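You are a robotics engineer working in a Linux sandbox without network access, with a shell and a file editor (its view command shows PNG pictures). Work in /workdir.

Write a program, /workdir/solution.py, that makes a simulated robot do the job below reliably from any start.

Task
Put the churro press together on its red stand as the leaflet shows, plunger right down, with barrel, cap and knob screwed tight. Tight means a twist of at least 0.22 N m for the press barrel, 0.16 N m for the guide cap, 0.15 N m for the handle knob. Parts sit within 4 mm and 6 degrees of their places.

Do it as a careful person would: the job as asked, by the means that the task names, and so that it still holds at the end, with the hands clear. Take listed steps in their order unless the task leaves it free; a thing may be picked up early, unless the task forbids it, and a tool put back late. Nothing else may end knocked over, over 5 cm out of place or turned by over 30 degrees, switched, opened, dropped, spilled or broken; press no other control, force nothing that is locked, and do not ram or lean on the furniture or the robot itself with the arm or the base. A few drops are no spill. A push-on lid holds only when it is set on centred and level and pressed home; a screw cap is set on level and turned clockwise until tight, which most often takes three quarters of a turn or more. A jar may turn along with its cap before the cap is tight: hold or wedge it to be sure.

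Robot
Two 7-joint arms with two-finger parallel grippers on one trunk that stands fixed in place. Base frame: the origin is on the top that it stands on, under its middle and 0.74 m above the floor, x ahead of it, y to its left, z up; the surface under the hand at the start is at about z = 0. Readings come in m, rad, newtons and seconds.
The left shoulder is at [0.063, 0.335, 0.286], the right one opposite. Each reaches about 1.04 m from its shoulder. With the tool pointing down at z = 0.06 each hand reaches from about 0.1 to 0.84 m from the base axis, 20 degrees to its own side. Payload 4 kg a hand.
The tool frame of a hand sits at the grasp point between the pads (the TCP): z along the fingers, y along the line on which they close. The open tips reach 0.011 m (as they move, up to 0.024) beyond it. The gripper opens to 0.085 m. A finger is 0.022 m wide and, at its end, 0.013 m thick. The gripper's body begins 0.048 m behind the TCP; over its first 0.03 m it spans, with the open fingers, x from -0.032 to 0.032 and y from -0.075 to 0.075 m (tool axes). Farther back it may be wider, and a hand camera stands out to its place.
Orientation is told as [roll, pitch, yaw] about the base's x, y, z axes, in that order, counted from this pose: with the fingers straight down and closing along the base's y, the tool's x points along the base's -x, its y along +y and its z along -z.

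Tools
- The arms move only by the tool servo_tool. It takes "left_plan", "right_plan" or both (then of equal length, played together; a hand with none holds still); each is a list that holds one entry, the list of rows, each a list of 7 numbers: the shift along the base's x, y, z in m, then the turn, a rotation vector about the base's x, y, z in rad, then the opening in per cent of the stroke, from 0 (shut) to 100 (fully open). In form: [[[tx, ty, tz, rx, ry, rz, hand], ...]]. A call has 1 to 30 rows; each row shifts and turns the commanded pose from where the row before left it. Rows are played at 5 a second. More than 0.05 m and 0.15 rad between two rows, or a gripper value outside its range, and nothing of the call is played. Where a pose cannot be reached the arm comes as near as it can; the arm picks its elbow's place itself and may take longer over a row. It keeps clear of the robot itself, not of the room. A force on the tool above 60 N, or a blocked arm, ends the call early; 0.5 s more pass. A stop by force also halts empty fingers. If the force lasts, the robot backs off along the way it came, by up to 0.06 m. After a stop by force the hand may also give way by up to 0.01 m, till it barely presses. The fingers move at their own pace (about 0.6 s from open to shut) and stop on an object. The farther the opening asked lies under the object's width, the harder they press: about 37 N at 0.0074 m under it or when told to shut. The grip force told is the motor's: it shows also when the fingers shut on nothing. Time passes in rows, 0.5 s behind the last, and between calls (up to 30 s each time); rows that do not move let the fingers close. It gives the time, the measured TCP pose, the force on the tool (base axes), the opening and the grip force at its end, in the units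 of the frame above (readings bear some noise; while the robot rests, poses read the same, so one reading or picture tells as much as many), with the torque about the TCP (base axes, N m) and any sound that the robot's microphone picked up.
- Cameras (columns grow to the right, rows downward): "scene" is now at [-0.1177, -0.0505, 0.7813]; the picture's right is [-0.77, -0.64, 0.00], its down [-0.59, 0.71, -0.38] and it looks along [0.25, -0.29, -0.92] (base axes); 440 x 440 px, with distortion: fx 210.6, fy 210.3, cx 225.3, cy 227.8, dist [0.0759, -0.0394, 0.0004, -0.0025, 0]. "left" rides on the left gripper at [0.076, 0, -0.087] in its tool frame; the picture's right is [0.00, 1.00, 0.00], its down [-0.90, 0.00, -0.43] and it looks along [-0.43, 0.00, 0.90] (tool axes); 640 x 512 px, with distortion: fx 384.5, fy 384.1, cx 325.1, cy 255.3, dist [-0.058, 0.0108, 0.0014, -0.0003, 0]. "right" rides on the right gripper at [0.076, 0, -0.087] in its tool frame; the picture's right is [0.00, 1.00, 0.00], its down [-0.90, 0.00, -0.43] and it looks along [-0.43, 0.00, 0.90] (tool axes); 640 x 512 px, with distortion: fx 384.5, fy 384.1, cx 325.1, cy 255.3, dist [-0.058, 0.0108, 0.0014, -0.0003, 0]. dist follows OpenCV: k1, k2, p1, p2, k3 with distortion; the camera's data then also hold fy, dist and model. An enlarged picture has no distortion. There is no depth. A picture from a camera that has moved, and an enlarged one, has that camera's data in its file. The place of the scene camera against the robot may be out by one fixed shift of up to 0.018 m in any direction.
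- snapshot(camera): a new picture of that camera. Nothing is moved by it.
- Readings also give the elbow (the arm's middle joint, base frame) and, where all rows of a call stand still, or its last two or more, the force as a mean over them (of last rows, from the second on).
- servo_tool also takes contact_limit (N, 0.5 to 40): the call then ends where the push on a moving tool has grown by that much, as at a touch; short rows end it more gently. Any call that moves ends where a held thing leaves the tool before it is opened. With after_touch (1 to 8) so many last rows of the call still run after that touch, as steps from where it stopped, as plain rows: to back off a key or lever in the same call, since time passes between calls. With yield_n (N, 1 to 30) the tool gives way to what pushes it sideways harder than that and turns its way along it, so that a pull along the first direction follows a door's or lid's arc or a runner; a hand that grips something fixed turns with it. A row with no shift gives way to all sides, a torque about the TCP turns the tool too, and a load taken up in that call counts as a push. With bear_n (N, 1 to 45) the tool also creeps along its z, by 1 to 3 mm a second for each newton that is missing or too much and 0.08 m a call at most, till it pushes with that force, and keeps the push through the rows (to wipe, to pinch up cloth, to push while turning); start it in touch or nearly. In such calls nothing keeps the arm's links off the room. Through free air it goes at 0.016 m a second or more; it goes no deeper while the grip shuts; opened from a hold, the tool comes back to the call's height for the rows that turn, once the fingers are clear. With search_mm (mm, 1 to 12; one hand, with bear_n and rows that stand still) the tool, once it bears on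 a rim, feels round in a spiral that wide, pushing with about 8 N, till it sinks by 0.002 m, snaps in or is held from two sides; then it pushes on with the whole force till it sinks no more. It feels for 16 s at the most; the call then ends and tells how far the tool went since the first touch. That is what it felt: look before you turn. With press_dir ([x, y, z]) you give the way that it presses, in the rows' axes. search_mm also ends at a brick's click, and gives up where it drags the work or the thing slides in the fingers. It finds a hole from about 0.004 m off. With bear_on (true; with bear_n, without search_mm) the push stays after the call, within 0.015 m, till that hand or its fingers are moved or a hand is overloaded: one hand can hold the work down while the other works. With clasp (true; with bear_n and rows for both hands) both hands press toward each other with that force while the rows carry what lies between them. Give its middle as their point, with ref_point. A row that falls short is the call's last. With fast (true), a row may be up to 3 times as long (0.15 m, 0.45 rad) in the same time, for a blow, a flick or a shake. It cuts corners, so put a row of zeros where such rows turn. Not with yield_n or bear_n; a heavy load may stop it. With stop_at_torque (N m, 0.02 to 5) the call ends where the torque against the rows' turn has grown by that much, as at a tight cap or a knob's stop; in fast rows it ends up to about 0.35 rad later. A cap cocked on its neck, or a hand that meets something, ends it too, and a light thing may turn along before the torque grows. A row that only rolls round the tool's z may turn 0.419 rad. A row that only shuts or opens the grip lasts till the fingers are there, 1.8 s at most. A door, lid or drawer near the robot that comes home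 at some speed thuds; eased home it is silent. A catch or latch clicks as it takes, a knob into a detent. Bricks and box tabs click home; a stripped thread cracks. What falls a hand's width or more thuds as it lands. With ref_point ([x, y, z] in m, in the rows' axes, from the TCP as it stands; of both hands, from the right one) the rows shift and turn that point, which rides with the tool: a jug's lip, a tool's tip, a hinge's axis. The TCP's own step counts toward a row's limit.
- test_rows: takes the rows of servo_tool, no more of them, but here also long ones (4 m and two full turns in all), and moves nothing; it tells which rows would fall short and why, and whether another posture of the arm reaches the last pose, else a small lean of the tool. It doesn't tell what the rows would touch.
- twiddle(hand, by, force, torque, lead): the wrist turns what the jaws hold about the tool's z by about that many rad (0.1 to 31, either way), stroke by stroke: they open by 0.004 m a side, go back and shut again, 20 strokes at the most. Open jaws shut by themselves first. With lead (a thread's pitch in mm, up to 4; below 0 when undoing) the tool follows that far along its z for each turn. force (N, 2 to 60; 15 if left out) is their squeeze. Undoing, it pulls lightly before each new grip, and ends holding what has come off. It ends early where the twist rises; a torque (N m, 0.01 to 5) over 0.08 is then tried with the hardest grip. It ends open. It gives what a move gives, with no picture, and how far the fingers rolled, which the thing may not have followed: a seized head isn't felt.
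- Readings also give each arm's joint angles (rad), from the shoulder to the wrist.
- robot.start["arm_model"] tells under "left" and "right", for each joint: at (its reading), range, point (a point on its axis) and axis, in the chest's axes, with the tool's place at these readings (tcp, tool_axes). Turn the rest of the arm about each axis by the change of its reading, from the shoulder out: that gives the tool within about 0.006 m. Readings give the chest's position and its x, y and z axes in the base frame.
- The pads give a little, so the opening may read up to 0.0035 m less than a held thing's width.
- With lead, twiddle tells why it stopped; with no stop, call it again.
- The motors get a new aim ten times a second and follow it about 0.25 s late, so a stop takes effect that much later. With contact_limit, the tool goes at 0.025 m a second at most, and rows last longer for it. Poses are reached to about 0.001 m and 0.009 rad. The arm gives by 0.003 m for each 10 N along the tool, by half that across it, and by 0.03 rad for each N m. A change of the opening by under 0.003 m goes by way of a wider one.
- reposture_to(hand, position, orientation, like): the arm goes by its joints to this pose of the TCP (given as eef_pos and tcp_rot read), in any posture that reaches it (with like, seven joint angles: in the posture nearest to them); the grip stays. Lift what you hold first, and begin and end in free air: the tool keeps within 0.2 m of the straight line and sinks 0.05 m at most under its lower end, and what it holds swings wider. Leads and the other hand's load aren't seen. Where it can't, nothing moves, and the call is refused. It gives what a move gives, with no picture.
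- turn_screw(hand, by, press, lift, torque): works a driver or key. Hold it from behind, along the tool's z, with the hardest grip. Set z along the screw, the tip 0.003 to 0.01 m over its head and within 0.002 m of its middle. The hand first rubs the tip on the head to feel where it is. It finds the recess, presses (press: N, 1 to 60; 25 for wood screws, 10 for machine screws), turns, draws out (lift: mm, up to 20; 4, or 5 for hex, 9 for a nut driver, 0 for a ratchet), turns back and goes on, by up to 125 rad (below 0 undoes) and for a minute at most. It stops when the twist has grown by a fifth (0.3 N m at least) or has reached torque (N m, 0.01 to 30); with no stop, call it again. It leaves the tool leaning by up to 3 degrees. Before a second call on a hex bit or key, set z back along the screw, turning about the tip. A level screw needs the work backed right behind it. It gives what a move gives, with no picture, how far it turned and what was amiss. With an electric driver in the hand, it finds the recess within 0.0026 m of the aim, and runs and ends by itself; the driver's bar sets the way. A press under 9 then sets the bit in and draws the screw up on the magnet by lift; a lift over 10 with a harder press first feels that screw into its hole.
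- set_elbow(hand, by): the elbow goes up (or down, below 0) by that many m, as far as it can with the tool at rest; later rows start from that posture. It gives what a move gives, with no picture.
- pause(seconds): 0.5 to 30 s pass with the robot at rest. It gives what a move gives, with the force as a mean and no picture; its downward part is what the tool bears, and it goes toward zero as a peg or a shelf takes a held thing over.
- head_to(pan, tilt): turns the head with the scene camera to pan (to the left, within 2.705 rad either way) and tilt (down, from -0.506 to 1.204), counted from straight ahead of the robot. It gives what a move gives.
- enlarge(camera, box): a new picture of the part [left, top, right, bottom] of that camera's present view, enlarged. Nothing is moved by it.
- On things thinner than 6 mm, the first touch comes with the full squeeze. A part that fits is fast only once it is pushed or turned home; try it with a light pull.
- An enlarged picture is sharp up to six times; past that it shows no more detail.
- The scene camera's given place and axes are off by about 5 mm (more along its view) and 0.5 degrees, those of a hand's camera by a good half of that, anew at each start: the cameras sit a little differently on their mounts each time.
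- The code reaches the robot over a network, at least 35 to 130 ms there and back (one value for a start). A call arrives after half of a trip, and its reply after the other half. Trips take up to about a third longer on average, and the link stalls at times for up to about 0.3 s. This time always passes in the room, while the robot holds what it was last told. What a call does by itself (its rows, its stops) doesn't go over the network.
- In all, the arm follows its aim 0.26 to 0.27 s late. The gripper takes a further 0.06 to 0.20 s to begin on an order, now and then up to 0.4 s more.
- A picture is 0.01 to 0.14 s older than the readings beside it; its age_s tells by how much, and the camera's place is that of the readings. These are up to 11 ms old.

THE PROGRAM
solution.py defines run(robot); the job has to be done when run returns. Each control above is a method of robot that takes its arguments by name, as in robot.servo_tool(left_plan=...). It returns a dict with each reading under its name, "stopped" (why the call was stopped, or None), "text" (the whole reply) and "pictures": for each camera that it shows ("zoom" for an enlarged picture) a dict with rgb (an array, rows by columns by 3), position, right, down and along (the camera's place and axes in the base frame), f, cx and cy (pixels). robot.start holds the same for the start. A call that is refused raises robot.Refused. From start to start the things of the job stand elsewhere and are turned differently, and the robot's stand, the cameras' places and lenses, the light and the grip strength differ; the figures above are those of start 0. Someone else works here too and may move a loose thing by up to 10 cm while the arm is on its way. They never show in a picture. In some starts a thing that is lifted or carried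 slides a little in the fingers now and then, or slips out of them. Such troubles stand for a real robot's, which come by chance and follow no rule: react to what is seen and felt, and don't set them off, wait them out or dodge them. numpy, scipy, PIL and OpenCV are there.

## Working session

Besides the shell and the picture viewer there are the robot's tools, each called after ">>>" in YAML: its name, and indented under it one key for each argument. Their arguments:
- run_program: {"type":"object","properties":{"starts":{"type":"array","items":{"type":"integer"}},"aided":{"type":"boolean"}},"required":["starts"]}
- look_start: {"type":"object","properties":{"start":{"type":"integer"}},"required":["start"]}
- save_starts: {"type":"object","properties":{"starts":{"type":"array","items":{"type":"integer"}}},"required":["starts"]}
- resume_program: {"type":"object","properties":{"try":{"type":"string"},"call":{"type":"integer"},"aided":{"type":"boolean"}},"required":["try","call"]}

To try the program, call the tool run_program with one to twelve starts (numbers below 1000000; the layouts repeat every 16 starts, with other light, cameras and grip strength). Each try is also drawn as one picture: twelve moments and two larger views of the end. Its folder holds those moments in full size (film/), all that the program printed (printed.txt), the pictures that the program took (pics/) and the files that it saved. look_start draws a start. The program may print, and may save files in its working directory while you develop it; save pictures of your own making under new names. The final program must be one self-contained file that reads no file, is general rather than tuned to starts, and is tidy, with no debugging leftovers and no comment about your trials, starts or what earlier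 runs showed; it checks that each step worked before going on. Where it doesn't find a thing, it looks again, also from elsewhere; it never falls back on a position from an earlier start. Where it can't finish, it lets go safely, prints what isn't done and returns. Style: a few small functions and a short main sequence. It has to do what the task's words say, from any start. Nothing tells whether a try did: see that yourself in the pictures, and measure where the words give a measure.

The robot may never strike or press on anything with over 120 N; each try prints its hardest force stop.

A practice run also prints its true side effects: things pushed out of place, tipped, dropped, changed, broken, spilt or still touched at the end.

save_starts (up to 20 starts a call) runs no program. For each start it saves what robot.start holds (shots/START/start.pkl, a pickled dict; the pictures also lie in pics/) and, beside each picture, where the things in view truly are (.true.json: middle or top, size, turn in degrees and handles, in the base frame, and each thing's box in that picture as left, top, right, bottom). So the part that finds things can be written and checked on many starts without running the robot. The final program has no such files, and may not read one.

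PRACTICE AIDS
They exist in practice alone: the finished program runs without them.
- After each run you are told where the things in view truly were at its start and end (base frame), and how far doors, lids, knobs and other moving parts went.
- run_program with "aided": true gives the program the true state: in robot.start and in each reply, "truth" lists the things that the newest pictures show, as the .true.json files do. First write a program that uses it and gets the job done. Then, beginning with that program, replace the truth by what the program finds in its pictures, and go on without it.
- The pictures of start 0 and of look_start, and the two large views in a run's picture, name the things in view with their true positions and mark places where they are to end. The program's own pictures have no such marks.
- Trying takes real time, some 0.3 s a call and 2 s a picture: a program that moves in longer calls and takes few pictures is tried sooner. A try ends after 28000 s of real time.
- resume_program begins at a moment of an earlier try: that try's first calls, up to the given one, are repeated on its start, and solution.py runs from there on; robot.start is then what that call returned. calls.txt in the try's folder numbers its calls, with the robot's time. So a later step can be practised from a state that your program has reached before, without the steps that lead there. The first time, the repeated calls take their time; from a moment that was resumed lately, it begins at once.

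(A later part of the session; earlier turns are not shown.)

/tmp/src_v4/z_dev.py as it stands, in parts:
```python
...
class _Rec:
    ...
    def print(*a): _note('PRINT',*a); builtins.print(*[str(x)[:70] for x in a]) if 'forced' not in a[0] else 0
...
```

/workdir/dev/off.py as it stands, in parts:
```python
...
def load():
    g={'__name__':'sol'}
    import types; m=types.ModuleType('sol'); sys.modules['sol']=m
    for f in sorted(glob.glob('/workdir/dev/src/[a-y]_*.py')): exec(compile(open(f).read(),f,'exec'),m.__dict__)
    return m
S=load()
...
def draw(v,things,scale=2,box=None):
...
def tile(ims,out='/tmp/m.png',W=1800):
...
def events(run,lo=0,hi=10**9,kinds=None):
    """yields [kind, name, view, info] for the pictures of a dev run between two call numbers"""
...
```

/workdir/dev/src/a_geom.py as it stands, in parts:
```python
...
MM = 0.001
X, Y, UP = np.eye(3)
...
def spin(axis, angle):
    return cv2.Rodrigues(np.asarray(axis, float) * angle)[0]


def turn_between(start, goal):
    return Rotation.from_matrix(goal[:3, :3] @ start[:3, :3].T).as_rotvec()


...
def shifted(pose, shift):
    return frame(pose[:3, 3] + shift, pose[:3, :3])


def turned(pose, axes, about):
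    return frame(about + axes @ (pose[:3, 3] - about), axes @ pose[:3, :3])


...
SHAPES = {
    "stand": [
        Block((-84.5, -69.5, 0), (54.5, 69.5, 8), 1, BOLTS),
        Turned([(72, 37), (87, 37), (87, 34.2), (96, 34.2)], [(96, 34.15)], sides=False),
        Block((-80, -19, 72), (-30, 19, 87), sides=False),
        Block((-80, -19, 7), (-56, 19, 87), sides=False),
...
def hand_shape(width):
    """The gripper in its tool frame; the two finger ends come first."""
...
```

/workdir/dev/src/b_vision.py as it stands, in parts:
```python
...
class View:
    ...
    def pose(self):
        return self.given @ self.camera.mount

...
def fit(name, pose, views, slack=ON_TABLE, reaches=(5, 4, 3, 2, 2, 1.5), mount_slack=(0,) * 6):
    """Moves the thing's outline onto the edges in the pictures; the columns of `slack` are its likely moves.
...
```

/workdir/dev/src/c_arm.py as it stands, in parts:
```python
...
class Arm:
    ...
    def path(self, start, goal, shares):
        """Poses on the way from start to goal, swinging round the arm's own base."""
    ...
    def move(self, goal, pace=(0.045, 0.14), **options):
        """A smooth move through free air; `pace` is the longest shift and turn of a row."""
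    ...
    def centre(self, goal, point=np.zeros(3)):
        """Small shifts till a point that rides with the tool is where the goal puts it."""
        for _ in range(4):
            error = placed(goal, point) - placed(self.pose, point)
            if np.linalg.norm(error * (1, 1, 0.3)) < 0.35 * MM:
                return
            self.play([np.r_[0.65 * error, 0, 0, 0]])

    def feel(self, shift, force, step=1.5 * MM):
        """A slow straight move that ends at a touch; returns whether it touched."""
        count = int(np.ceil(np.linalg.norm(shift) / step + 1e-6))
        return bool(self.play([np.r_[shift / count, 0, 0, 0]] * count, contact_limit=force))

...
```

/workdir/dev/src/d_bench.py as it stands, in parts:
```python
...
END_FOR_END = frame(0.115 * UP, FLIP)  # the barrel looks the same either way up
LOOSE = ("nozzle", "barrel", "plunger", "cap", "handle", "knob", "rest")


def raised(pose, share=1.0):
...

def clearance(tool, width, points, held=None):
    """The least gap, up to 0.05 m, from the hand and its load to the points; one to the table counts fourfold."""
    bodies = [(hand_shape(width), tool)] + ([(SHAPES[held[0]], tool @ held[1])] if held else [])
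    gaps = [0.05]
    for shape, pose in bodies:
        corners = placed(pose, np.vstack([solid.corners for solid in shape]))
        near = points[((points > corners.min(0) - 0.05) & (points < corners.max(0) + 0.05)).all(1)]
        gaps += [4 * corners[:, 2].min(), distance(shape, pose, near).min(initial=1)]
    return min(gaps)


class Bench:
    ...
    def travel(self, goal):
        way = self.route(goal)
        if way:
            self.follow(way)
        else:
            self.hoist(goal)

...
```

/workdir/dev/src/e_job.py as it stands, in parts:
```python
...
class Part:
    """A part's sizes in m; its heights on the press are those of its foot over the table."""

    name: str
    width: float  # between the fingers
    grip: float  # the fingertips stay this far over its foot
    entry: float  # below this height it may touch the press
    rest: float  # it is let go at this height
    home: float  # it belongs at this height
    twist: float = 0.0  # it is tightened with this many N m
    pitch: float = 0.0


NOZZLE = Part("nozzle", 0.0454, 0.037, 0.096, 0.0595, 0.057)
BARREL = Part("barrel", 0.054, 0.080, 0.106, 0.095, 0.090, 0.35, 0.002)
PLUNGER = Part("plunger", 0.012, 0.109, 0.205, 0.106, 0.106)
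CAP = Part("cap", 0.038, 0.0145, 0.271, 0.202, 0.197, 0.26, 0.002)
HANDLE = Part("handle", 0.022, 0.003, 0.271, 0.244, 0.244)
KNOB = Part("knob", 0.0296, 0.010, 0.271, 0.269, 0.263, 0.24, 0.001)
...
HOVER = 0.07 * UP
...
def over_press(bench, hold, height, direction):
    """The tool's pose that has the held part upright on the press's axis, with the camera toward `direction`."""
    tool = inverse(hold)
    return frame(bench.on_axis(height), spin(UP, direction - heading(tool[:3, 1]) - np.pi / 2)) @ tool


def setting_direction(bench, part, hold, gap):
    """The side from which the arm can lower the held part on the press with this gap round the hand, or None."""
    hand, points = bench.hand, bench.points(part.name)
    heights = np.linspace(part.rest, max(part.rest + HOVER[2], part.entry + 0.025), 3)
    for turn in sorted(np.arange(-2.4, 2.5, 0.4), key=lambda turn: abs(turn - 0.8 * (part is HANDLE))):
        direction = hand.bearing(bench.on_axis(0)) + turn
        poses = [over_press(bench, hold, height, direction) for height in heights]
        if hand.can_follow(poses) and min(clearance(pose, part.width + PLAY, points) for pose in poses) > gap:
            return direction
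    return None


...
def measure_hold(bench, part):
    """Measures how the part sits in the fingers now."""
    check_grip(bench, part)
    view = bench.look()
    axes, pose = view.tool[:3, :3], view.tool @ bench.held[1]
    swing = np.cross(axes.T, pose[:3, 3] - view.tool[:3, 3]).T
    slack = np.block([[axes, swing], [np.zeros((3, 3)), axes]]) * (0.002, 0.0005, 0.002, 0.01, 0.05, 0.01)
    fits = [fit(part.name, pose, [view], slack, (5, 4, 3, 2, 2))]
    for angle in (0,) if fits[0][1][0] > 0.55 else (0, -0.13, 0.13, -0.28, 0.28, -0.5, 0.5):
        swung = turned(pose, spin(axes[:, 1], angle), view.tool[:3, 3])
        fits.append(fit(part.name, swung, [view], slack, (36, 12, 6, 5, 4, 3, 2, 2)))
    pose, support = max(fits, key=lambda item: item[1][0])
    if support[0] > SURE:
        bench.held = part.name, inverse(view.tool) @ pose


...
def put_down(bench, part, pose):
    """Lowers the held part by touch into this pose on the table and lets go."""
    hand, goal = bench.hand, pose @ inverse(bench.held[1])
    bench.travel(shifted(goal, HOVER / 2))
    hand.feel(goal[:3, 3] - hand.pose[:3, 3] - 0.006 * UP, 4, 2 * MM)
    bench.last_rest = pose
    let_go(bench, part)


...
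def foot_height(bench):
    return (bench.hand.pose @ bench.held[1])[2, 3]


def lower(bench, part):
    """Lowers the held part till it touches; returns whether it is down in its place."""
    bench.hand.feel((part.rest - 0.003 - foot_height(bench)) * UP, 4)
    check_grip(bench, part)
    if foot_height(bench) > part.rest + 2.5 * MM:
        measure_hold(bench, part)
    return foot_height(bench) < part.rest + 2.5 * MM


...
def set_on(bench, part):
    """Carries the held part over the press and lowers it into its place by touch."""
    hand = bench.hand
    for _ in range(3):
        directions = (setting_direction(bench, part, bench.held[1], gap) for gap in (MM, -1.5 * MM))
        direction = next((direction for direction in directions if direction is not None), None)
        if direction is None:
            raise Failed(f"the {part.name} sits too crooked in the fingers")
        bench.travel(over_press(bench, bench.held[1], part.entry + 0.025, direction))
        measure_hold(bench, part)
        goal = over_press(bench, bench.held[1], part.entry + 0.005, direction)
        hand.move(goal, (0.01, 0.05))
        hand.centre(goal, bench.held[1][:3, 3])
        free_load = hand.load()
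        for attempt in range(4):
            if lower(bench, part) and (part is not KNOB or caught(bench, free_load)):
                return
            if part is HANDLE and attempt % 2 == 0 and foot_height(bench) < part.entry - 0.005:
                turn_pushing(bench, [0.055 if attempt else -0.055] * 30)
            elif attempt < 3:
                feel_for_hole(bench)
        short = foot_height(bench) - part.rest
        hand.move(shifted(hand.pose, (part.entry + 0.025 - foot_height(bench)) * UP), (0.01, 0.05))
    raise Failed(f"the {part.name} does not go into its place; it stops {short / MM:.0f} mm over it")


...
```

```bash
cd /workdir; show(){ echo "#### $1"; awk -v a=$2 -v b=$3 '$1>=a && $1<=b' runs/026_start$1/notes.txt | grep -v ' find ' | cut -c1-250; }; show 124 28 60; show 132 172 205; show 134 180 215; show 129 275 310; cat dev/off.py
```

```text
#### 124
  32   61.3 stand [ 157.6 -550.3    0. ] ax [0. 0.] yaw 0 mount [-1.  -0.1 -3.3] found ['nozzle', 'barrel', 'plunger', 'cap', 'handle', 'knob', 'rest'] cpu 21
  37    0.0 == grasp nozzle [ 148.7 -723.2    0. ] ax [0. 0.] yaw -0 slant 0 lean 0 turn 0 room 20 50
  40    0.0 close nozzle 0.63 [0.65] moved [ 0.1 -0.1] [ 148.8 -723.3    0. ] ax [0. 0.] yaw -0 None
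  42   88.4    . servo_tool {'contact_limit': 4}  [ 150.3 -723.2   66.8] F [-0.1, -0.4, 2.4] w 0.0631  ['stopped in row 13 (right hand): TOUCH']
  42   88.4 PRINT nozzle: the hand touched something on its way down to the nozzle
  43   90.0    . pause {}  [ 150.3 -723.1   66.8] F [-0.5, 0.6, 1.0] w 0.0631  []
  49    0.0 == grasp nozzle [  99.2 -729.9    0. ] ax [0. 0.] yaw -0 slant 0 lean 0 turn 0 room 40 50
  52    0.0 close nozzle 0.64 [0.65] moved [ 0.2 -0.3] [  99.4 -730.1    0. ] ax [0. 0.] yaw -0 None
  54  105.3    . servo_tool {'contact_limit': 4}  [  98.1 -728.9   58.6] F [0.0, -0.7, 0.8] w 0.0634  []
  57  108.5 grabbed nozzle 0.0448
  60    0.0 hold nozzle moved [-0.7  0.5  0.4] [ 0.  -0.2  0. ] sup [[0.62], [0.62]] w 0.0448 [  98.1 -729.5   -0.4] ax [-0.  -0.2] yaw -0 None
#### 132
 176    0.0 placed plunger True [0.46] [ 157.7 -549.8  106. ] ax [ 0.2 -0.5] yaw 12 None
 181    0.0 == grasp cap [ 233.7 -375.9    0. ] ax [0. 0.] yaw 0 slant 16 lean 16 turn 0 room 50 50
 184    0.0 close cap 0.69 [0.69] moved [0.6 0.5] [ 234.3 -375.4    0. ] ax [0. 0.] yaw 0 None
 186  347.1    . servo_tool {'contact_limit': 4}  [ 236.  -375.9   50.7] F [-0.1, 0.5, 2.3] w 0.0564  ['stopped in row 13 (right hand): TOUCH']
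 186  347.1 PRINT cap: the hand touched something on its way down to the cap
 187  348.8    . pause {}  [ 236.  -375.9   50.8] F [1.0, -0.4, 0.2] w 0.0564  []
 193    0.0 == grasp cap [ 225.2 -425.4    0. ] ax [0. 0.] yaw 0 slant 16 lean 16 turn 0 room 18 50
 196    0.0 close cap 0.68 [0.69] moved [ 0.7 -0.2] [ 225.9 -425.5    0. ] ax [0. 0.] yaw 0 None
 198  364.9    . servo_tool {'contact_limit': 4}  [ 227.5 -426.3   39. ] F [0.0, -0.1, -0.6] w 0.0564  []
 203  369.8 grabbed cap 0.038
#### 134
 182    0.0 placed plunger True [0.48] [ 207.3 -299.2  106. ] ax [0.1 0.2] yaw -73 None
 187    0.0 == grasp cap [ 319.9 -198.5    0. ] ax [0. 0.] yaw 0 slant 0 lean 0 turn 0 room 50 50
 190    0.0 close cap 0.69 [0.69] moved [0.3 0.1] [ 320.2 -198.4    0. ] ax [0. 0.] yaw 0 None
 192  341.5    . servo_tool {'contact_limit': 4}  [ 321.8 -199.7   37.6] F [0.5, -0.4, 0.1] w 0.0565  []
 197  346.2 PRINT cap: the fingers are 0 mm apart, so the cap is not held properly
 198  347.7    . pause {}  [ 320.1 -198.    37.3] F [0.3, 0.3, 0.2] w 0.0  []
 202    0.0 == grasp cap [ 344.7 -254.     0. ] ax [0. 0.] yaw 0 slant 0 lean 0 turn 0 room 43 50
 205    0.0 close cap 0.68 [0.71] moved [0.1 0.2] [ 344.8 -253.7    0. ] ax [0. 0.] yaw 0 None
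 207  360.7    . servo_tool {'contact_limit': 4}  [ 344.4 -254.1   36. ] F [0.5, 0.0, -0.4] w 0.0566  []
 212  365.4 grabbed cap 0.0377
 215    0.0 hold cap moved [ 0.2 -0.8  0.9] [ 0. -0.  0.] sup [[0.65], [0.65]] w 0.0377 [ 345.1 -254.    -0.9] ax [ 0. -0.] yaw 0 None
#### 129
 275    0.0 placed plunger True [0.31] [ 158.1 -549.1  105.9] ax [-0.3  0.9] yaw -25 None
 280    0.0 == grasp cap [ 314.8 -349.5    0. ] ax [0. 0.] yaw -0 slant 0 lean 0 turn 0 room 38 50
 283    0.0 close cap 0.67 [0.69] moved [ 1.  -0.9] [ 315.8 -350.3    0. ] ax [0. 0.] yaw -0 None
 285  556.5    . servo_tool {'contact_limit': 4}  [ 316.3 -348.6   36.7] F [-0.4, 0.0, 0.8] w 0.0564  []
 290  561.4 PRINT cap: the fingers are 0 mm apart, so the cap is not held properly
 291  563.1    . pause {}  [ 315.7 -350.2   37.8] F [-0.3, 0.0, 0.9] w 0.0001  []
 295    0.0 == grasp cap [ 299.3 -281.2    0. ] ax [0. 0.] yaw 0 slant 8 lean 8 turn -15 room 50 29
 298    0.0 close cap 0.68 [0.68] moved [-0.1 -1.3] [ 299.2 -282.5    0. ] ax [0. 0.] yaw -0 None
 300  576.6    . servo_tool {'contact_limit': 4}  [ 300.3 -282.9   39.5] F [0.1, -0.6, 0.3] w 0.0564  []
 305  581.5 grabbed cap 0.0373
 308    0.0 hold cap moved [-0.  -0.7  0.6] [-0.1 -0.   0. ] sup [[0.65], [0.65]] w 0.0373 [ 299.1 -282.2   -0.6] ax [0.  0.1] yaw -0 None
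import sys,pickle,glob,time,numpy as np,cv2,os
def load():
    g={'__name__':'sol'}
    import types; m=types.ModuleType('sol'); sys.modules['sol']=m
    for f in sorted(glob.glob('/workdir/dev/src/[a-y]_*.py')): exec(compile(open(f).read(),f,'exec'),m.__dict__)
    return m
S=load()
NAMES={'star nozzle':'nozzle','press barrel':'barrel','plunger':'plunger','guide cap':'cap','cross handle':'handle','handle knob':'knob','nozzle rest':'rest'}
from scipy.spatial.transform import Rotation as Rot
def toolT(r,h='right'): return S.frame(r[h+'_eef_pos'],Rot.from_euler('xyz',r[h+'_tcp_rot']).as_matrix()@np.diag([-1.,1,-1]))
def views_of(run,h='right',m=None):
    L=pickle.load(open(glob.glob(f'/workdir/runs/{run}*/log.pkl')[0],'rb')); mount=S.Camera(); V=[];T={};last=None
    if m is not None: mount.mount=m
    for n,k,r in L:
        if h+'_eef_pos' in r: last=r
        for t in r.get('truth',[]): T.setdefault(NAMES.get(t['name'],t['name']),t)
        if h in r.get('pictures',{}) and last is not None:
            v=S.View(r['pictures'][h],toolT(last,h),last[h+'_width'],mount); v.truth={NAMES.get(t['name'],t['name']):t for t in r.get('truth',[])}; V.append(v)
    return V,T
def tpose(t): return S.frame([t['centre'][0],t['centre'][1],t['foot_top_z'][0]],S.spin(S.UP,np.radians(t['yaw'])))
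def draw(v,things,scale=2,box=None):
    im=v.rgb.copy(); im[v.clear==0]=im[v.clear==0]//2+np.array([0,60,0],np.uint8)
    im=cv2.resize(im,None,fx=scale,fy=scale,interpolation=cv2.INTER_CUBIC); allp=[]
    for name,pose in things:
        P,uv,_=v.outline(name,pose,0.003); allp.append(uv)
        for u in ((uv+.5)*scale-.5):
            if abs(u).max()<1e4: cv2.circle(im,tuple(int(x*16) for x in u),14,(0,255,255),-1,cv2.LINE_AA,4)
    if box:
        c=(np.vstack(allp).min(0)+np.vstack(allp).max(0))/2*scale
        im=cv2.getRectSubPix(im,(box,box),(float(c[0]),float(c[1])))
    return im
def tile(ims,out='/tmp/m.png',W=1800):
    rows=[[]];w=0
    for i in ims:
        if w+i.shape[1]>W and rows[-1]: rows.append([]);w=0
        rows[-1].append(i);w+=i.shape[1]
    H=sum(max(i.shape[0] for i in r) for r in rows); M=np.zeros((H,max(sum(i.shape[1] for i in r) for r in rows),3),np.uint8);y=0
    for r in rows:
        x=0
        for i in r: M[y:y+i.shape[0],x:x+i.shape[1]]=i;x+=i.shape[1]
        y+=max(i.shape[0] for i in r)
    cv2.imwrite(out,M[...,::-1])
RUNS=[os.path.basename(d) for d in sorted(glob.glob('/workdir/runs/018*')+glob.glob('/workdir/runs/020*'))]
def ring_of(T):
    y=T['rest']['centre'][1]; return np.array([0.158,-0.55,0]) if y<-0.6 else np.array([0.208,-0.25 if y>-0.4 else -0.30,0])
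def calibrated(run):
    pose,m=pickle.load(open('/workdir/dev/cal.pkl','rb'))[run]; V,T=views_of(run,m=m)
    return V,T,pose
def events(run,lo=0,hi=10**9,kinds=None):
    """yields [kind, name, view, info] for the pictures of a dev run between two call numbers"""
    L=pickle.load(open(glob.glob(f'/workdir/runs/{run}*/log.pkl')[0],'rb')); cam=S.Camera(); last=None; first=True
    for n,k,r in L:
        if n=='mount': cam.mount=r['mount']; stand=r['stand']
    for i,(n,k,r) in enumerate(L):
        if 'right_eef_pos' in r: last=r
        if n=='snapshot':
            nxt=next((x for x in L[i+1:i+3] if x[0] in('hold','placed','snapshot')),('look',))
            kind=nxt[0] if nxt[0] in('hold','placed') else 'look'
            want=lo<=i<=hi and (kinds is None or kind in kinds)
            if not(want or cam.wood is None): continue
            v=S.View(r['pictures']['right'],toolT(last),last['right_width'],cam); v.truth={NAMES.get(t['name'],t['name']):t for t in r.get('truth',[])}; v.i=i; v.width=last['right_width']; v.stand=stand
            if not want: continue
            if kind=='look': yield ['look',None,v,None]
            else:
                info=nxt[2]; v.fixed=[(S.SHAPES[a],p) for a,p in info['press'].items() if a!=info['name']]
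                yield [kind,info['name'],v,info]
```

```bash
cd /workdir; export OMP_NUM_THREADS=1; ulimit -v 3000000; cat > /tmp/v1.py <<'EOF'
import sys; sys.path.insert(0,'/workdir/dev')
from off import *
ims=[]
for run,lo,hi in (('026_start128',150,175),('026_start129',150,178)):
    for kind,name,v,info in events(run,lo,hi,('hold',)):
        print(run,v.i,name,v.width)
        ims.append(cv2.resize(draw(v,[(name,v.tool@info['after'])],scale=2),None,fx=0.47,fy=0.47,interpolation=cv2.INTER_AREA))
tile(ims)
EOF
timeout 300 python3 /tmp/v1.py
```

```text
026_start128 157 plunger 0.0116
026_start128 165 plunger 0.0085
026_start129 155 plunger 0.0117
026_start129 162 plunger 0.0084
026_start129 173 plunger 0.0084
```

View /tmp/m.png

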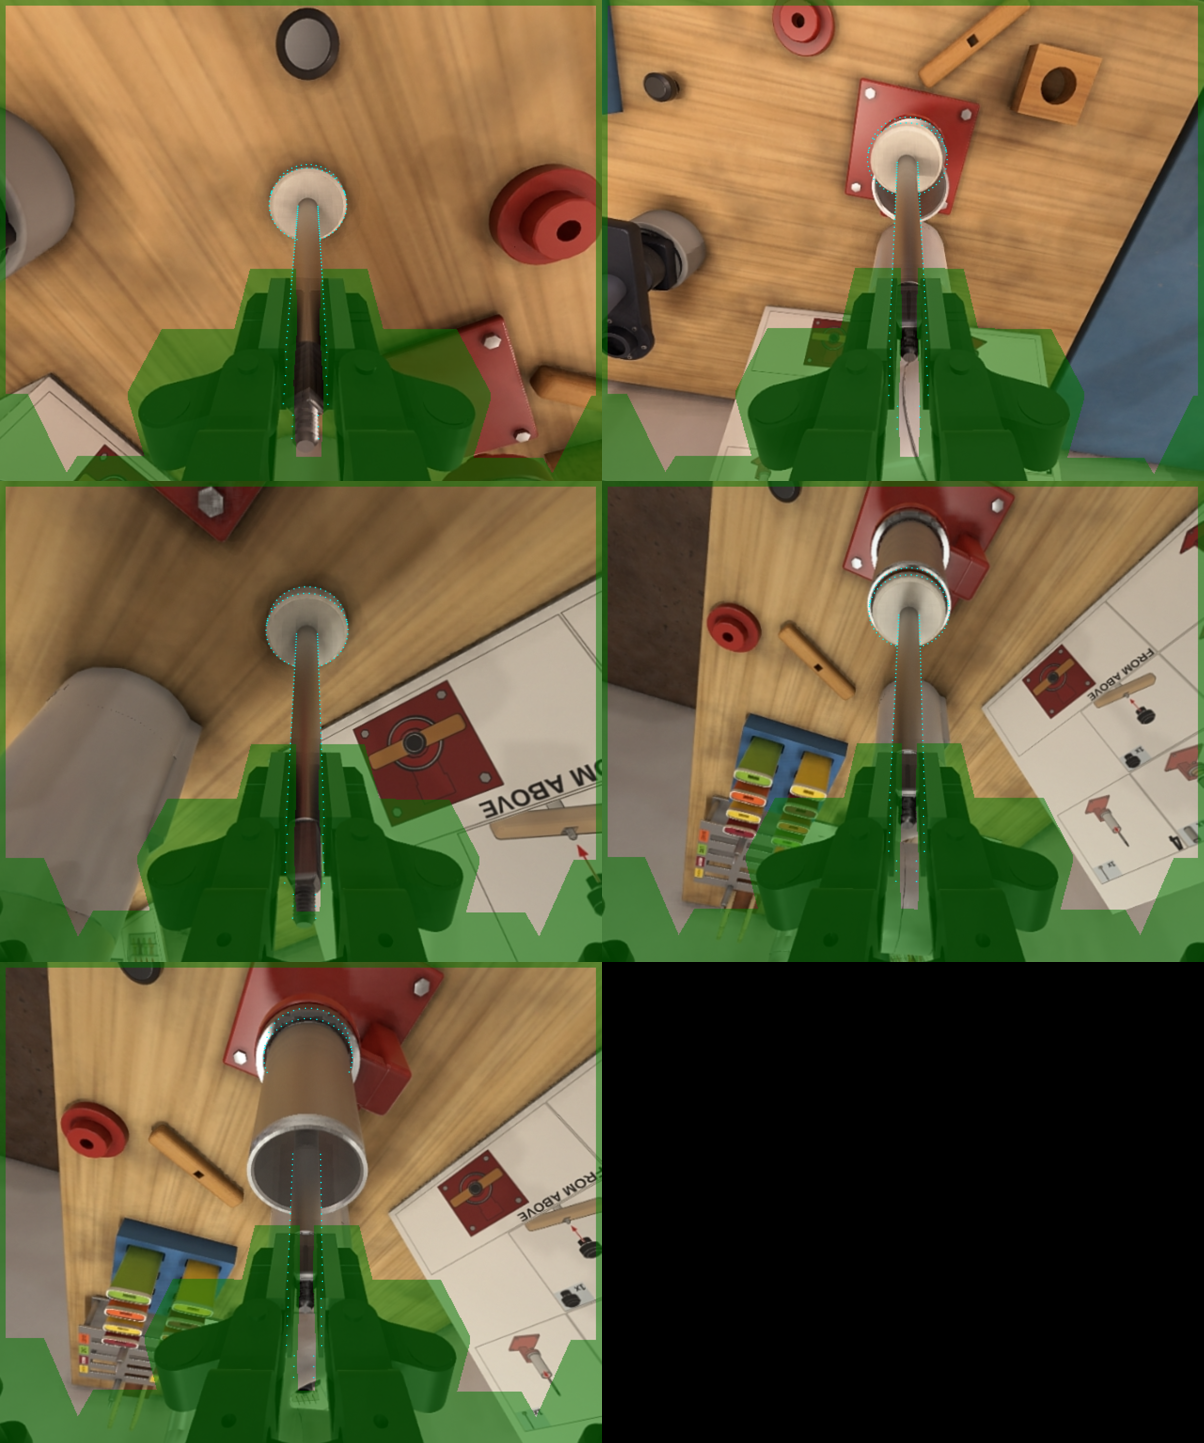

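```bash
cd /workdir; cat > /tmp/ed.py <<'EOF'
def rep(f, a, b):
    p='/workdir/dev/src/'+f; s=open(p).read(); assert s.count(a)==1,(f,a,s.count(a)); open(p,'w').write(s.replace(a,b))
EOF
cat > /tmp/edit.py <<'EOF'
from ed import rep
rep('d_bench.py','''LOOSE = ("nozzle", "barrel", "plunger", "cap", "handle", "knob", "rest")
''','''LOOSE = ("nozzle", "barrel", "plunger", "cap", "handle", "knob", "rest")
SLIDES = {"barrel": (0, 0.015), "plunger": (0, 0.012, 0.024, 0.036)}  # a long part may slide down and still be held
''')
rep('d_bench.py','''    bodies = [(hand_shape(width), tool)] + ([(SHAPES[held[0]], tool @ held[1])] if held else [])
    gaps = [0.05]
''','''    bodies, gaps = [(hand_shape(width), tool)], [0.05]
    if held:
        bodies += [(SHAPES[held[0]], pose) for pose in slid(held[0], tool @ held[1])]
''')
rep('d_bench.py','''def clearance(tool''','''def slid(name, pose):
    return [shifted(pose, -slide * UP) for slide in SLIDES.get(name, [0])]


def clearance(tool''')
rep('e_job.py','''    twist: float = 0.0  # it is tightened with this many N m
    pitch: float = 0.0
''','''    twist: float = 0.0  # it is tightened with this many N m
    pitch: float = 0.0
    leeway: float = 0.0025  # a touch this near to its rest means that it is in

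    @property
    def approach(self):
        """The height at which it is brought over the press."""
        return self.entry + 0.025 + max(SLIDES.get(self.name, [0]))
''')
rep('e_job.py','''PLUNGER = Part("plunger", 0.012, 0.109, 0.205, 0.106, 0.106)''','''PLUNGER = Part("plunger", 0.012, 0.109, 0.205, 0.106, 0.106, leeway=0.06)''')
rep('e_job.py','''max(part.rest + HOVER[2], part.entry + 0.025), 3)''','''max(part.rest + HOVER[2], part.approach), 3)''')
rep('e_job.py','''    for angle in (0,) if fits[0][1][0] > 0.55 else (0, -0.13, 0.13, -0.28, 0.28, -0.5, 0.5):
        swung = turned(pose, spin(axes[:, 1], angle), view.tool[:3, 3])
''','''    angles = (0,) if fits[0][1][0] > 0.55 else (0, -0.13, 0.13, -0.28, 0.28, -0.5, 0.5)
    for angle, guess in itertools.product(angles, slid(part.name, pose)):
        swung = turned(guess, spin(axes[:, 1], angle), view.tool[:3, 3])
''')
rep('e_job.py','''    bench.travel(shifted(goal, HOVER / 2))
''','''    bench.travel(shifted(goal, HOVER))
''')
rep('e_job.py','''    if foot_height(bench) > part.rest + 2.5 * MM:
        measure_hold(bench, part)
    return foot_height(bench) < part.rest + 2.5 * MM
''','''    if foot_height(bench) > part.rest + part.leeway:
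        measure_hold(bench, part)
    return foot_height(bench) < part.rest + part.leeway
''')
rep('e_job.py','''        bench.travel(over_press(bench, bench.held[1], part.entry + 0.025, direction))
        measure_hold(bench, part)
        goal = over_press(bench, bench.held[1], part.entry + 0.005, direction)
        hand.move(goal, (0.01, 0.05))
        hand.centre(goal, bench.held[1][:3, 3])
        free_load = hand.load()
''','''        bench.travel(over_press(bench, bench.held[1], part.approach, direction))
        measure_hold(bench, part)
        hand.move(over_press(bench, bench.held[1], part.approach, direction), (0.01, 0.05))
        goal, free_load = over_press(bench, bench.held[1], part.entry + 0.005, direction), hand.load()
        if not hand.feel(goal[:3, 3] - hand.pose[:3, 3], 4, 3 * MM):
            hand.centre(goal, bench.held[1][:3, 3])
''')
rep('e_job.py','''(part.entry + 0.025 - foot_height(bench)) * UP), (0.01, 0.05))''','''(part.approach - foot_height(bench)) * UP), (0.01, 0.05))''')
EOF
cd /tmp && python3 edit.py && cd /workdir && dev/build.sh
cat > /tmp/v2.py <<'EOF'
import sys; sys.path.insert(0,'/workdir/dev')
from off import *
np.set_printoptions(suppress=True,linewidth=200)
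P={p.name:p for p in (S.NOZZLE,S.BARREL,S.PLUNGER,S.CAP,S.HANDLE,S.KNOB)}
class B: pass
ims=[]
for run in sys.argv[1:]:
    for kind,name,v,info in events(run,kinds=('hold',)):
        if name not in('plunger','barrel'): continue
        b=B(); b.hand=B(); b.hand.width=v.width; b.look=lambda:v; b.held=(name,info['before']); t=time.time()
        S.measure_hold(b,P[name]); new=v.tool@b.held[1]; old=v.tool@info['after']; bef=v.tool@info['before']
        sup=S.fit(name,new,[v],np.zeros((6,6)),(2,))[1][0]
        d=np.linalg.norm((new-old)[:3,3])
        print(run,v.i,name,v.width,'sup',round(sup,2),'vs before',np.round((new-bef)[:3,3]*1e3,1),np.round(np.degrees(S.turn_between(bef,new)),1),'CHANGED' if d>3e-4 else '',round(time.time()-t,1))
        if d>3e-4: ims.append(draw(v,[(name,new)],scale=2,box=450))
if ims: tile(ims)
EOF
export OMP_NUM_THREADS=1; ulimit -v 3000000; timeout 550 python3 /tmp/v2.py 026_start12{4,5,6,7,8,9} 026_start13{0,1,2,3,4,5}
```

```text
1537 /workdir/solution.py
026_start124 91 barrel 0.0538 sup 0.61 vs before [-0.4  0.6 -0.4] [ 0.1 -0.   0. ]  0.3
026_start124 145 barrel 0.0533 sup 0.56 vs before [-0.2  0.4 -0.5] [ 0.1  0.  -0. ]  0.3
026_start124 151 barrel 0.0533 sup 0.56 vs before [-0.2  0.   0.2] [-0.1 -0.1  0. ]  0.3
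026_start124 222 plunger 0.012 sup 0.7 vs before [-0.2 -0.2 -0.3] [-0.3 -0.3  0. ]  0.5
026_start124 229 plunger 0.012 sup 0.7 vs before [-0.4 -0.5  0.8] [-0.9 -0.3  0. ]  0.4
026_start125 83 barrel 0.0534 sup 0.6 vs before [-0.3  0.3 -0.1] [-0.   0.1  0. ]  0.2
026_start125 89 barrel 0.0534 sup 0.55 vs before [ 0.7  0.4 -0.1] [-0.  -0.2 -0. ]  0.3
026_start125 158 plunger 0.0118 sup 0.67 vs before [-0.4  0.3 -0. ] [-0.2  0.2 -0. ]  0.4
026_start125 165 plunger 0.0118 sup 0.69 vs before [ 0.  -0.1  0.4] [-1.  -0.4 -0. ]  0.4
026_start126 75 barrel 0.0542 sup 0.46 vs before [ 0.2  0.6 -0.5] [-0.   0.2 -0. ]  1.4
026_start126 131 barrel 0.0533 sup 0.49 vs before [ 0.2  0.6 -0.4] [ 0.   0.2 -0. ]  1.4
026_start126 137 barrel 0.0533 sup 0.55 vs before [ 0.9 -0.6  0. ] [-0.2 -0.1  0. ]  1.4
026_start126 204 plunger 0.0118 sup 0.55 vs before [ 0.3 -0.3 -0.3] [-0.1  0.1 -0. ]  0.4
026_start126 211 plunger 0.0118 sup 0.65 vs before [  4.3   4.6 -28.2] [ 1.9 -2.6  0.1] CHANGED 2.2
026_start126 222 plunger 0.012 sup 0.66 vs before [ 7.8  0.7 -2. ] [ 0.5 -4.5 -0.1]  2.9
026_start127 81 barrel 0.0539 sup 0.6 vs before [-0.4  0.1 -0.4] [0.1 0.1 0. ]  0.3
026_start127 87 barrel 0.0539 sup 0.62 vs before [-0.4 -0.1 -0.2] [-0.1 -0.1 -0. ]  0.3
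026_start127 153 plunger 0.012 sup 0.6 vs before [-0.  -0.1 -0.5] [-0.1  0.1  0. ]  0.5
026_start127 207 plunger 0.012 sup 0.6 vs before [-0.5 -0.3 -0.4] [-0.2  0.3  0. ]  0.4
026_start127 265 plunger 0.0119 sup 0.58 vs before [-0.7 -0.5 -0.3] [-0.   0.3 -0. ]  0.4
026_start127 272 plunger 0.0119 sup 0.7 vs before [ 0.6 -0.9 -0. ] [-0.  -0.7  0. ]  0.4
026_start128 88 barrel 0.0538 sup 0.55 vs before [-0.5  0.5 -0.4] [-0.1 -0.1  0. ]  1.9
026_start128 94 barrel 0.0538 sup 0.61 vs before [-0.5  0.3 -0. ] [ 0.1 -0.2 -0. ]  0.2
026_start128 157 plunger 0.0116 sup 0.61 vs before [-0.4 -0.1 -0.6] [ 0.  -0.2 -0. ]  0.4
026_start128 165 plunger 0.0085 sup 0.66 vs before [ 21.    6.7 -26.3] [ 2.8 -8.3  0.1] CHANGED 2.9
026_start128 227 plunger 0.0119 sup 0.64 vs before [-0.6  0.1 -0.4] [ 0.1 -0.1 -0. ]  0.5
026_start128 234 plunger 0.0119 sup 0.67 vs before [ 0.2 -0.1  0.1] [ 0.2 -0.4  0. ]  0.5
026_start129 83 barrel 0.0541 sup 0.5 vs before [ 0.1 -0.1 -0.8] [-0.  0. -0.]  1.7
026_start129 89 barrel 0.0541 sup 0.54 vs before [0.6 0.2 0.4] [-0.1 -0.1 -0. ]  1.6
026_start129 155 plunger 0.0117 sup 0.68 vs before [ 0.3  0.8 -0.9] [-0.2 -0.3 -0.1]  0.5
026_start129 162 plunger 0.0084 sup 0.68 vs before [ -0.7   1.3 -27.2] [0. 0. 0.] CHANGED 2.7
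026_start129 173 plunger 0.0084 sup 0.56 vs before [  2.5  -6.  -36. ] [-1.8 -0.8  0. ] CHANGED 1.7
026_start129 179 plunger 0.0084 sup 0.49 vs before [ -2.    3.7 -23.1] [ 1.2  0.7 -0. ] CHANGED 2.4
026_start129 185 plunger 0.0084 sup 0.48 vs before [-0.6  0.4 -0.5] [ 0.1  0.2 -0. ]  2.4
026_start129 191 plunger 0.0084 sup 0.48 vs before [ 0.2 -0.6  2.9] [-1.7 -0.7 -0. ]  2.4
026_start129 196 plunger 0.0084 sup 0.68 vs before [-11.6  26.6 -19.1] [10.4  4.5  0.1] CHANGED 2.3
026_start129 252 plunger 0.0121 sup 0.72 vs before [-0.3  0.6 -1. ] [-0.1  0.1 -0.1]  0.5
026_start129 259 plunger 0.0121 sup 0.66 vs before [ 0.  -0.3  0.9] [-1.1 -0.5  0. ]  0.5
026_start130 82 barrel 0.0535 sup 0.58 vs before [ 0.1  0.6 -0.5] [ 0.   0.1 -0. ]  0.2
026_start130 88 barrel 0.0535 sup 0.6 vs before [ 0.5 -0.6  0. ] [-0.1 -0.2  0. ]  0.2
026_start130 150 plunger 0.012 sup 0.57 vs before [ 0.1 -0.2 -0.7] [0.2 0.  0. ]  0.5
026_start130 157 plunger 0.012 sup 0.66 vs before [0.8 0.4 1.1] [ 0.2 -0.9 -0. ]  0.4
026_start131 83 barrel 0.0534 sup 0.58 vs before [-0.4  1.  -0.5] [ 0.  -0.1  0. ]  0.3
026_start131 134 barrel 0.0539 sup 0.58 vs before [-0.7  0.2 -0.3] [0. 0. 0.]  0.2
026_start131 140 barrel 0.0539 sup 0.61 vs before [ 0.5 -0.3 -0.3] [-0.2 -0.  -0. ]  0.2
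026_start131 203 plunger 0.0118 sup 0.67 vs before [ 0.   0.5 -0.5] [-0.1 -0.2  0. ]  0.4
026_start131 210 plunger 0.0118 sup 0.68 vs before [-0.5 -0.5  0.2] [-0.8 -0.1  0. ]  0.5
026_start132 79 barrel 0.0542 sup 0.5 vs before [ 0.1 -0.1 -0.8] [-0.3 -0.   0. ]  1.6
026_start132 85 barrel 0.0542 sup 0.54 vs before [-0.5  0.4  0.1] [ 0.2  0.  -0. ]  1.6
026_start132 153 plunger 0.012 sup 0.6 vs before [-0.  -0.4  0.4] [-0.2 -0.2  0.1]  0.5
026_start132 160 plunger 0.012 sup 0.69 vs before [ 0.2 -0.4  0.3] [-1.1 -0.4 -0. ]  0.5
026_start133 85 barrel 0.0536 sup 0.53 vs before [ 0.9  0.2 -0. ] [ 0.1  0.  -0. ]  1.7
026_start133 93 barrel 0.0529 sup 0.48 vs before [  2.7  -5.7 -24. ] [-1.7 -1.1  0. ] CHANGED 1.7
026_start133 104 barrel 0.0529 sup 0.61 vs before [  0.3   1.7 -15.4] [ 0.7 -0.2  0. ] CHANGED 1.7
026_start133 170 plunger 0.012 sup 0.71 vs before [-0.  -0.1 -0.4] [-0.5  0.  -0.1]  0.5
026_start133 177 plunger 0.012 sup 0.68 vs before [ 0.3 -0.2  0.8] [-0.6 -0.4  0. ]  0.5
026_start134 82 barrel 0.0531 sup 0.54 vs before [-0.7  0.6 -0.3] [-0.   0.3 -0. ]  1.7
026_start134 88 barrel 0.0531 sup 0.57 vs before [ 0.5  0.2 -0.1] [-0.1 -0.2 -0. ]  0.3
026_start134 159 plunger 0.0115 sup 0.53 vs before [-0.3 -0.1  0.2] [ 0.1 -0.  -0. ]  3.2
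026_start134 166 plunger 0.0115 sup 0.68 vs before [-0.9  0.1  0.2] [ 0.2 -0.8 -0. ]  0.5
026_start135 80 barrel 0.0533 sup 0.61 vs before [-0.6  0.3 -0.7] [-0.1 -0.5  0. ]  0.3
026_start135 86 barrel 0.0533 sup 0.64 vs before [ 0.1 -0.1  0.3] [-0.1  0.  -0. ]  0.3
026_start135 150 plunger 0.0121 sup 0.64 vs before [-0.1 -0.2 -0.1] [-0.2  0.1  0. ]  0.5
026_start135 157 plunger 0.0115 sup 0.71 vs before [ 0.5  0.1 -3.1] [ 0.3 -0.8 -0. ]  0.5
```

```bash
cd /workdir; show(){ echo "#### $1"; awk -v a=$2 -v b=$3 '$1>=a && $1<=b' runs/026_start$1/notes.txt | grep -v ' find ' | cut -c1-250; }; show 133 40 112; show 126 205 232
```

```text
#### 133
  41   84.9    . servo_tool {'contact_limit': 4}  [ 223.3 -779.7   58.7] F [1.3, -0.4, 0.7] w 0.0632  []
  42   86.3 grabbed nozzle 0.0454
  45    0.0 hold nozzle moved [-0.  -0.8 -0.2] [-0.1 -0.4 -0. ] sup [[0.63], [0.63]] w 0.0454 [ 224.  -778.9    0.2] ax [ 0.2 -0.3] yaw -0 None
  51    0.0 hold nozzle moved [ 0.  -0.   0.1] [-0.   0.2  0. ] sup [[0.61], [0.61]] w 0.0454 [ 158.9 -549.   121.6] ax [-0.3  0.3] yaw 4 None
  57  101.0    . pause {}  [ 158.2 -550.9  159.9] F [0.0, 0.8, -2.1] w 0.0454  []
  58  106.9    . servo_tool {'contact_limit': 4}  [ 159.6 -550.2  123.1] F [-0.4, 0.0, -2.2] w 0.0454  ['stopped in row 26 (right hand): TOUCH']
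  61    0.0 hold nozzle moved [0.2 0.1 0.1] [ 0.   0.1 -0. ] sup [[0.62], [0.62]] w 0.0454 [ 160.4 -549.7   64.3] ax [ 0.  -0.1] yaw 4 None
  61    0.0 lower nozzle False [ 160.4 -549.7   64.3] ax [ 0.  -0.1] yaw 4 off [1.6 0.4]
  62  125.6    . servo_tool {'bear_n': 6, 'search_mm': 4}  [ 159.  -551.4  117.8] F [-0.7, 1.0, 0.6] w 0.0454  ['the right tool went since the first touch: [-0.0004, -0.001, 0.0]']
  64  127.6    . servo_tool {'contact_limit': 4}  [ 159.4 -550.6  117.8] F [-2.3, 2.1, 0.4] w 0.0454  ['stopped in row 3 (right hand): TOUCH']
  64  127.6 lower nozzle True [ 159.5 -550.2   59. ] ax [0.7 0.1] yaw 8 off [ 0.8 -0.1]
  69    0.0 placed nozzle True [0.72] [ 159.  -550.2   56.4] ax [ 0.3 -0. ] yaw 8 None
  74    0.0 == grasp barrel [   0.1 -719.     0. ] ax [0. 0.] yaw 0 slant 8 lean 8 turn 0 room 50 23
  77    0.0 close barrel 0.6 [0.61] moved [ 0.4 -0.4] [   0.5 -719.4    0. ] ax [0. 0.] yaw 0 None
  79  146.7    . servo_tool {'contact_limit': 4}  [  -0.6 -720.2  100.6] F [-0.2, -0.5, 0.2] w 0.0721  []
  84  151.5 grabbed barrel 0.0536
  87    0.0 hold barrel moved [-0.1 -1.   0.1] [-0.1 -0.1  0. ] sup [[0.15], [0.12]] w 0.0536 [   1.  -719.2   -0. ] ax [ 0.  -0.1] yaw 0 None
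  95    0.0 hold barrel moved [2.7 0.4 1.2] [-0.   0.9 -0. ] sup [[0.18], [0.14]] w 0.0529 [ 158.7 -550.   117.7] ax [0.1 0.1] yaw 33 None
 102  170.1    . pause {}  [ 157.8 -549.2  214. ] F [-3.7, -5.8, 21.8] w 0.0529  []
 103  171.2    . servo_tool {'contact_limit': 4}  [ 157.6 -549.2  213.8] F [-0.4, -0.3, 0.8] w 0.0529  ['stopped in row 3 (right hand): TOUCH']
 106    0.0 hold barrel moved [ 3.6 -0.3 13.6] [ 0.4 -3.8 -0.1] sup [[0.2], [0.16]] w 0.0529 [ 157.7 -547.9   96.3] ax [ 1.4 -2.8] yaw 34 None
 106    0.0 lower barrel True [ 157.7 -547.9   96.3] ax [ 1.4 -2.8] yaw 34 off [-1.1  2.2]
 111    0.0 placed barrel True [0.68] [ 158.6 -549.6   94.9] ax [ 0.  -0.1] yaw 34 None
#### 126
 206    0.0 hold plunger moved [-0.   0.6  0.3] [ 0.1 -0.1  0. ] sup [[0.55], [0.55]] w 0.0118 [ 83.7 -99.   -0.2] ax [0.1 0.1] yaw 0 None
 213    0.0 hold plunger moved [-1.3 -0.7  3.8] [0.9 5.8 0.1] sup [[0.3], [0.15]] w 0.0118 [ 219.1 -295.9  227.3] ax [-5.6 -1.9] yaw -73 None
 220  410.6    . pause {}  [ 210.  -301.4  347.1] F [-6.8, 4.5, 28.9] w 0.0123  []
 221  412.2    . servo_tool {'contact_limit': 4}  [ 209.9 -301.6  343.2] F [-0.9, 0.0, 0.1] w 0.012  ['stopped in row 4 (right hand): TOUCH']
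 224    0.0 hold plunger moved [-1.1  0.1  2.4] [-0.4  4.5  0.1] sup [[0.21], [0.19]] w 0.012 [ 214.3 -298.6  204.5] ax [-4.1 -1.8] yaw -72 None
 224    0.0 lower plunger False [ 214.3 -298.6  204.5] ax [-4.1 -1.8] yaw -72 off [5.9 1.5]
 225  429.3    . servo_tool {'bear_n': 6, 'search_mm': 4}  [ 209.2 -304.3  275.9] F [-0.4, 0.1, -2.1] w 0.012  ['the right tool went since the first touch: [-0.0007, -0.0028, -0.067]']
 227  435.8    . servo_tool {'contact_limit': 4}  [ 209.3 -304.   245.8] F [-0.8, 0.2, -1.2] w 0.012  ['stopped in row 25 (right hand): TOUCH']
 227  435.8 lower plunger True [ 213.7 -297.6  107.2] ax [-4.1 -3.2] yaw -72 off [5.3 2.4]
 232    0.0 placed plunger True [0.5] [ 208.5 -300.   106. ] ax [0.8 0.3] yaw -72 None
```

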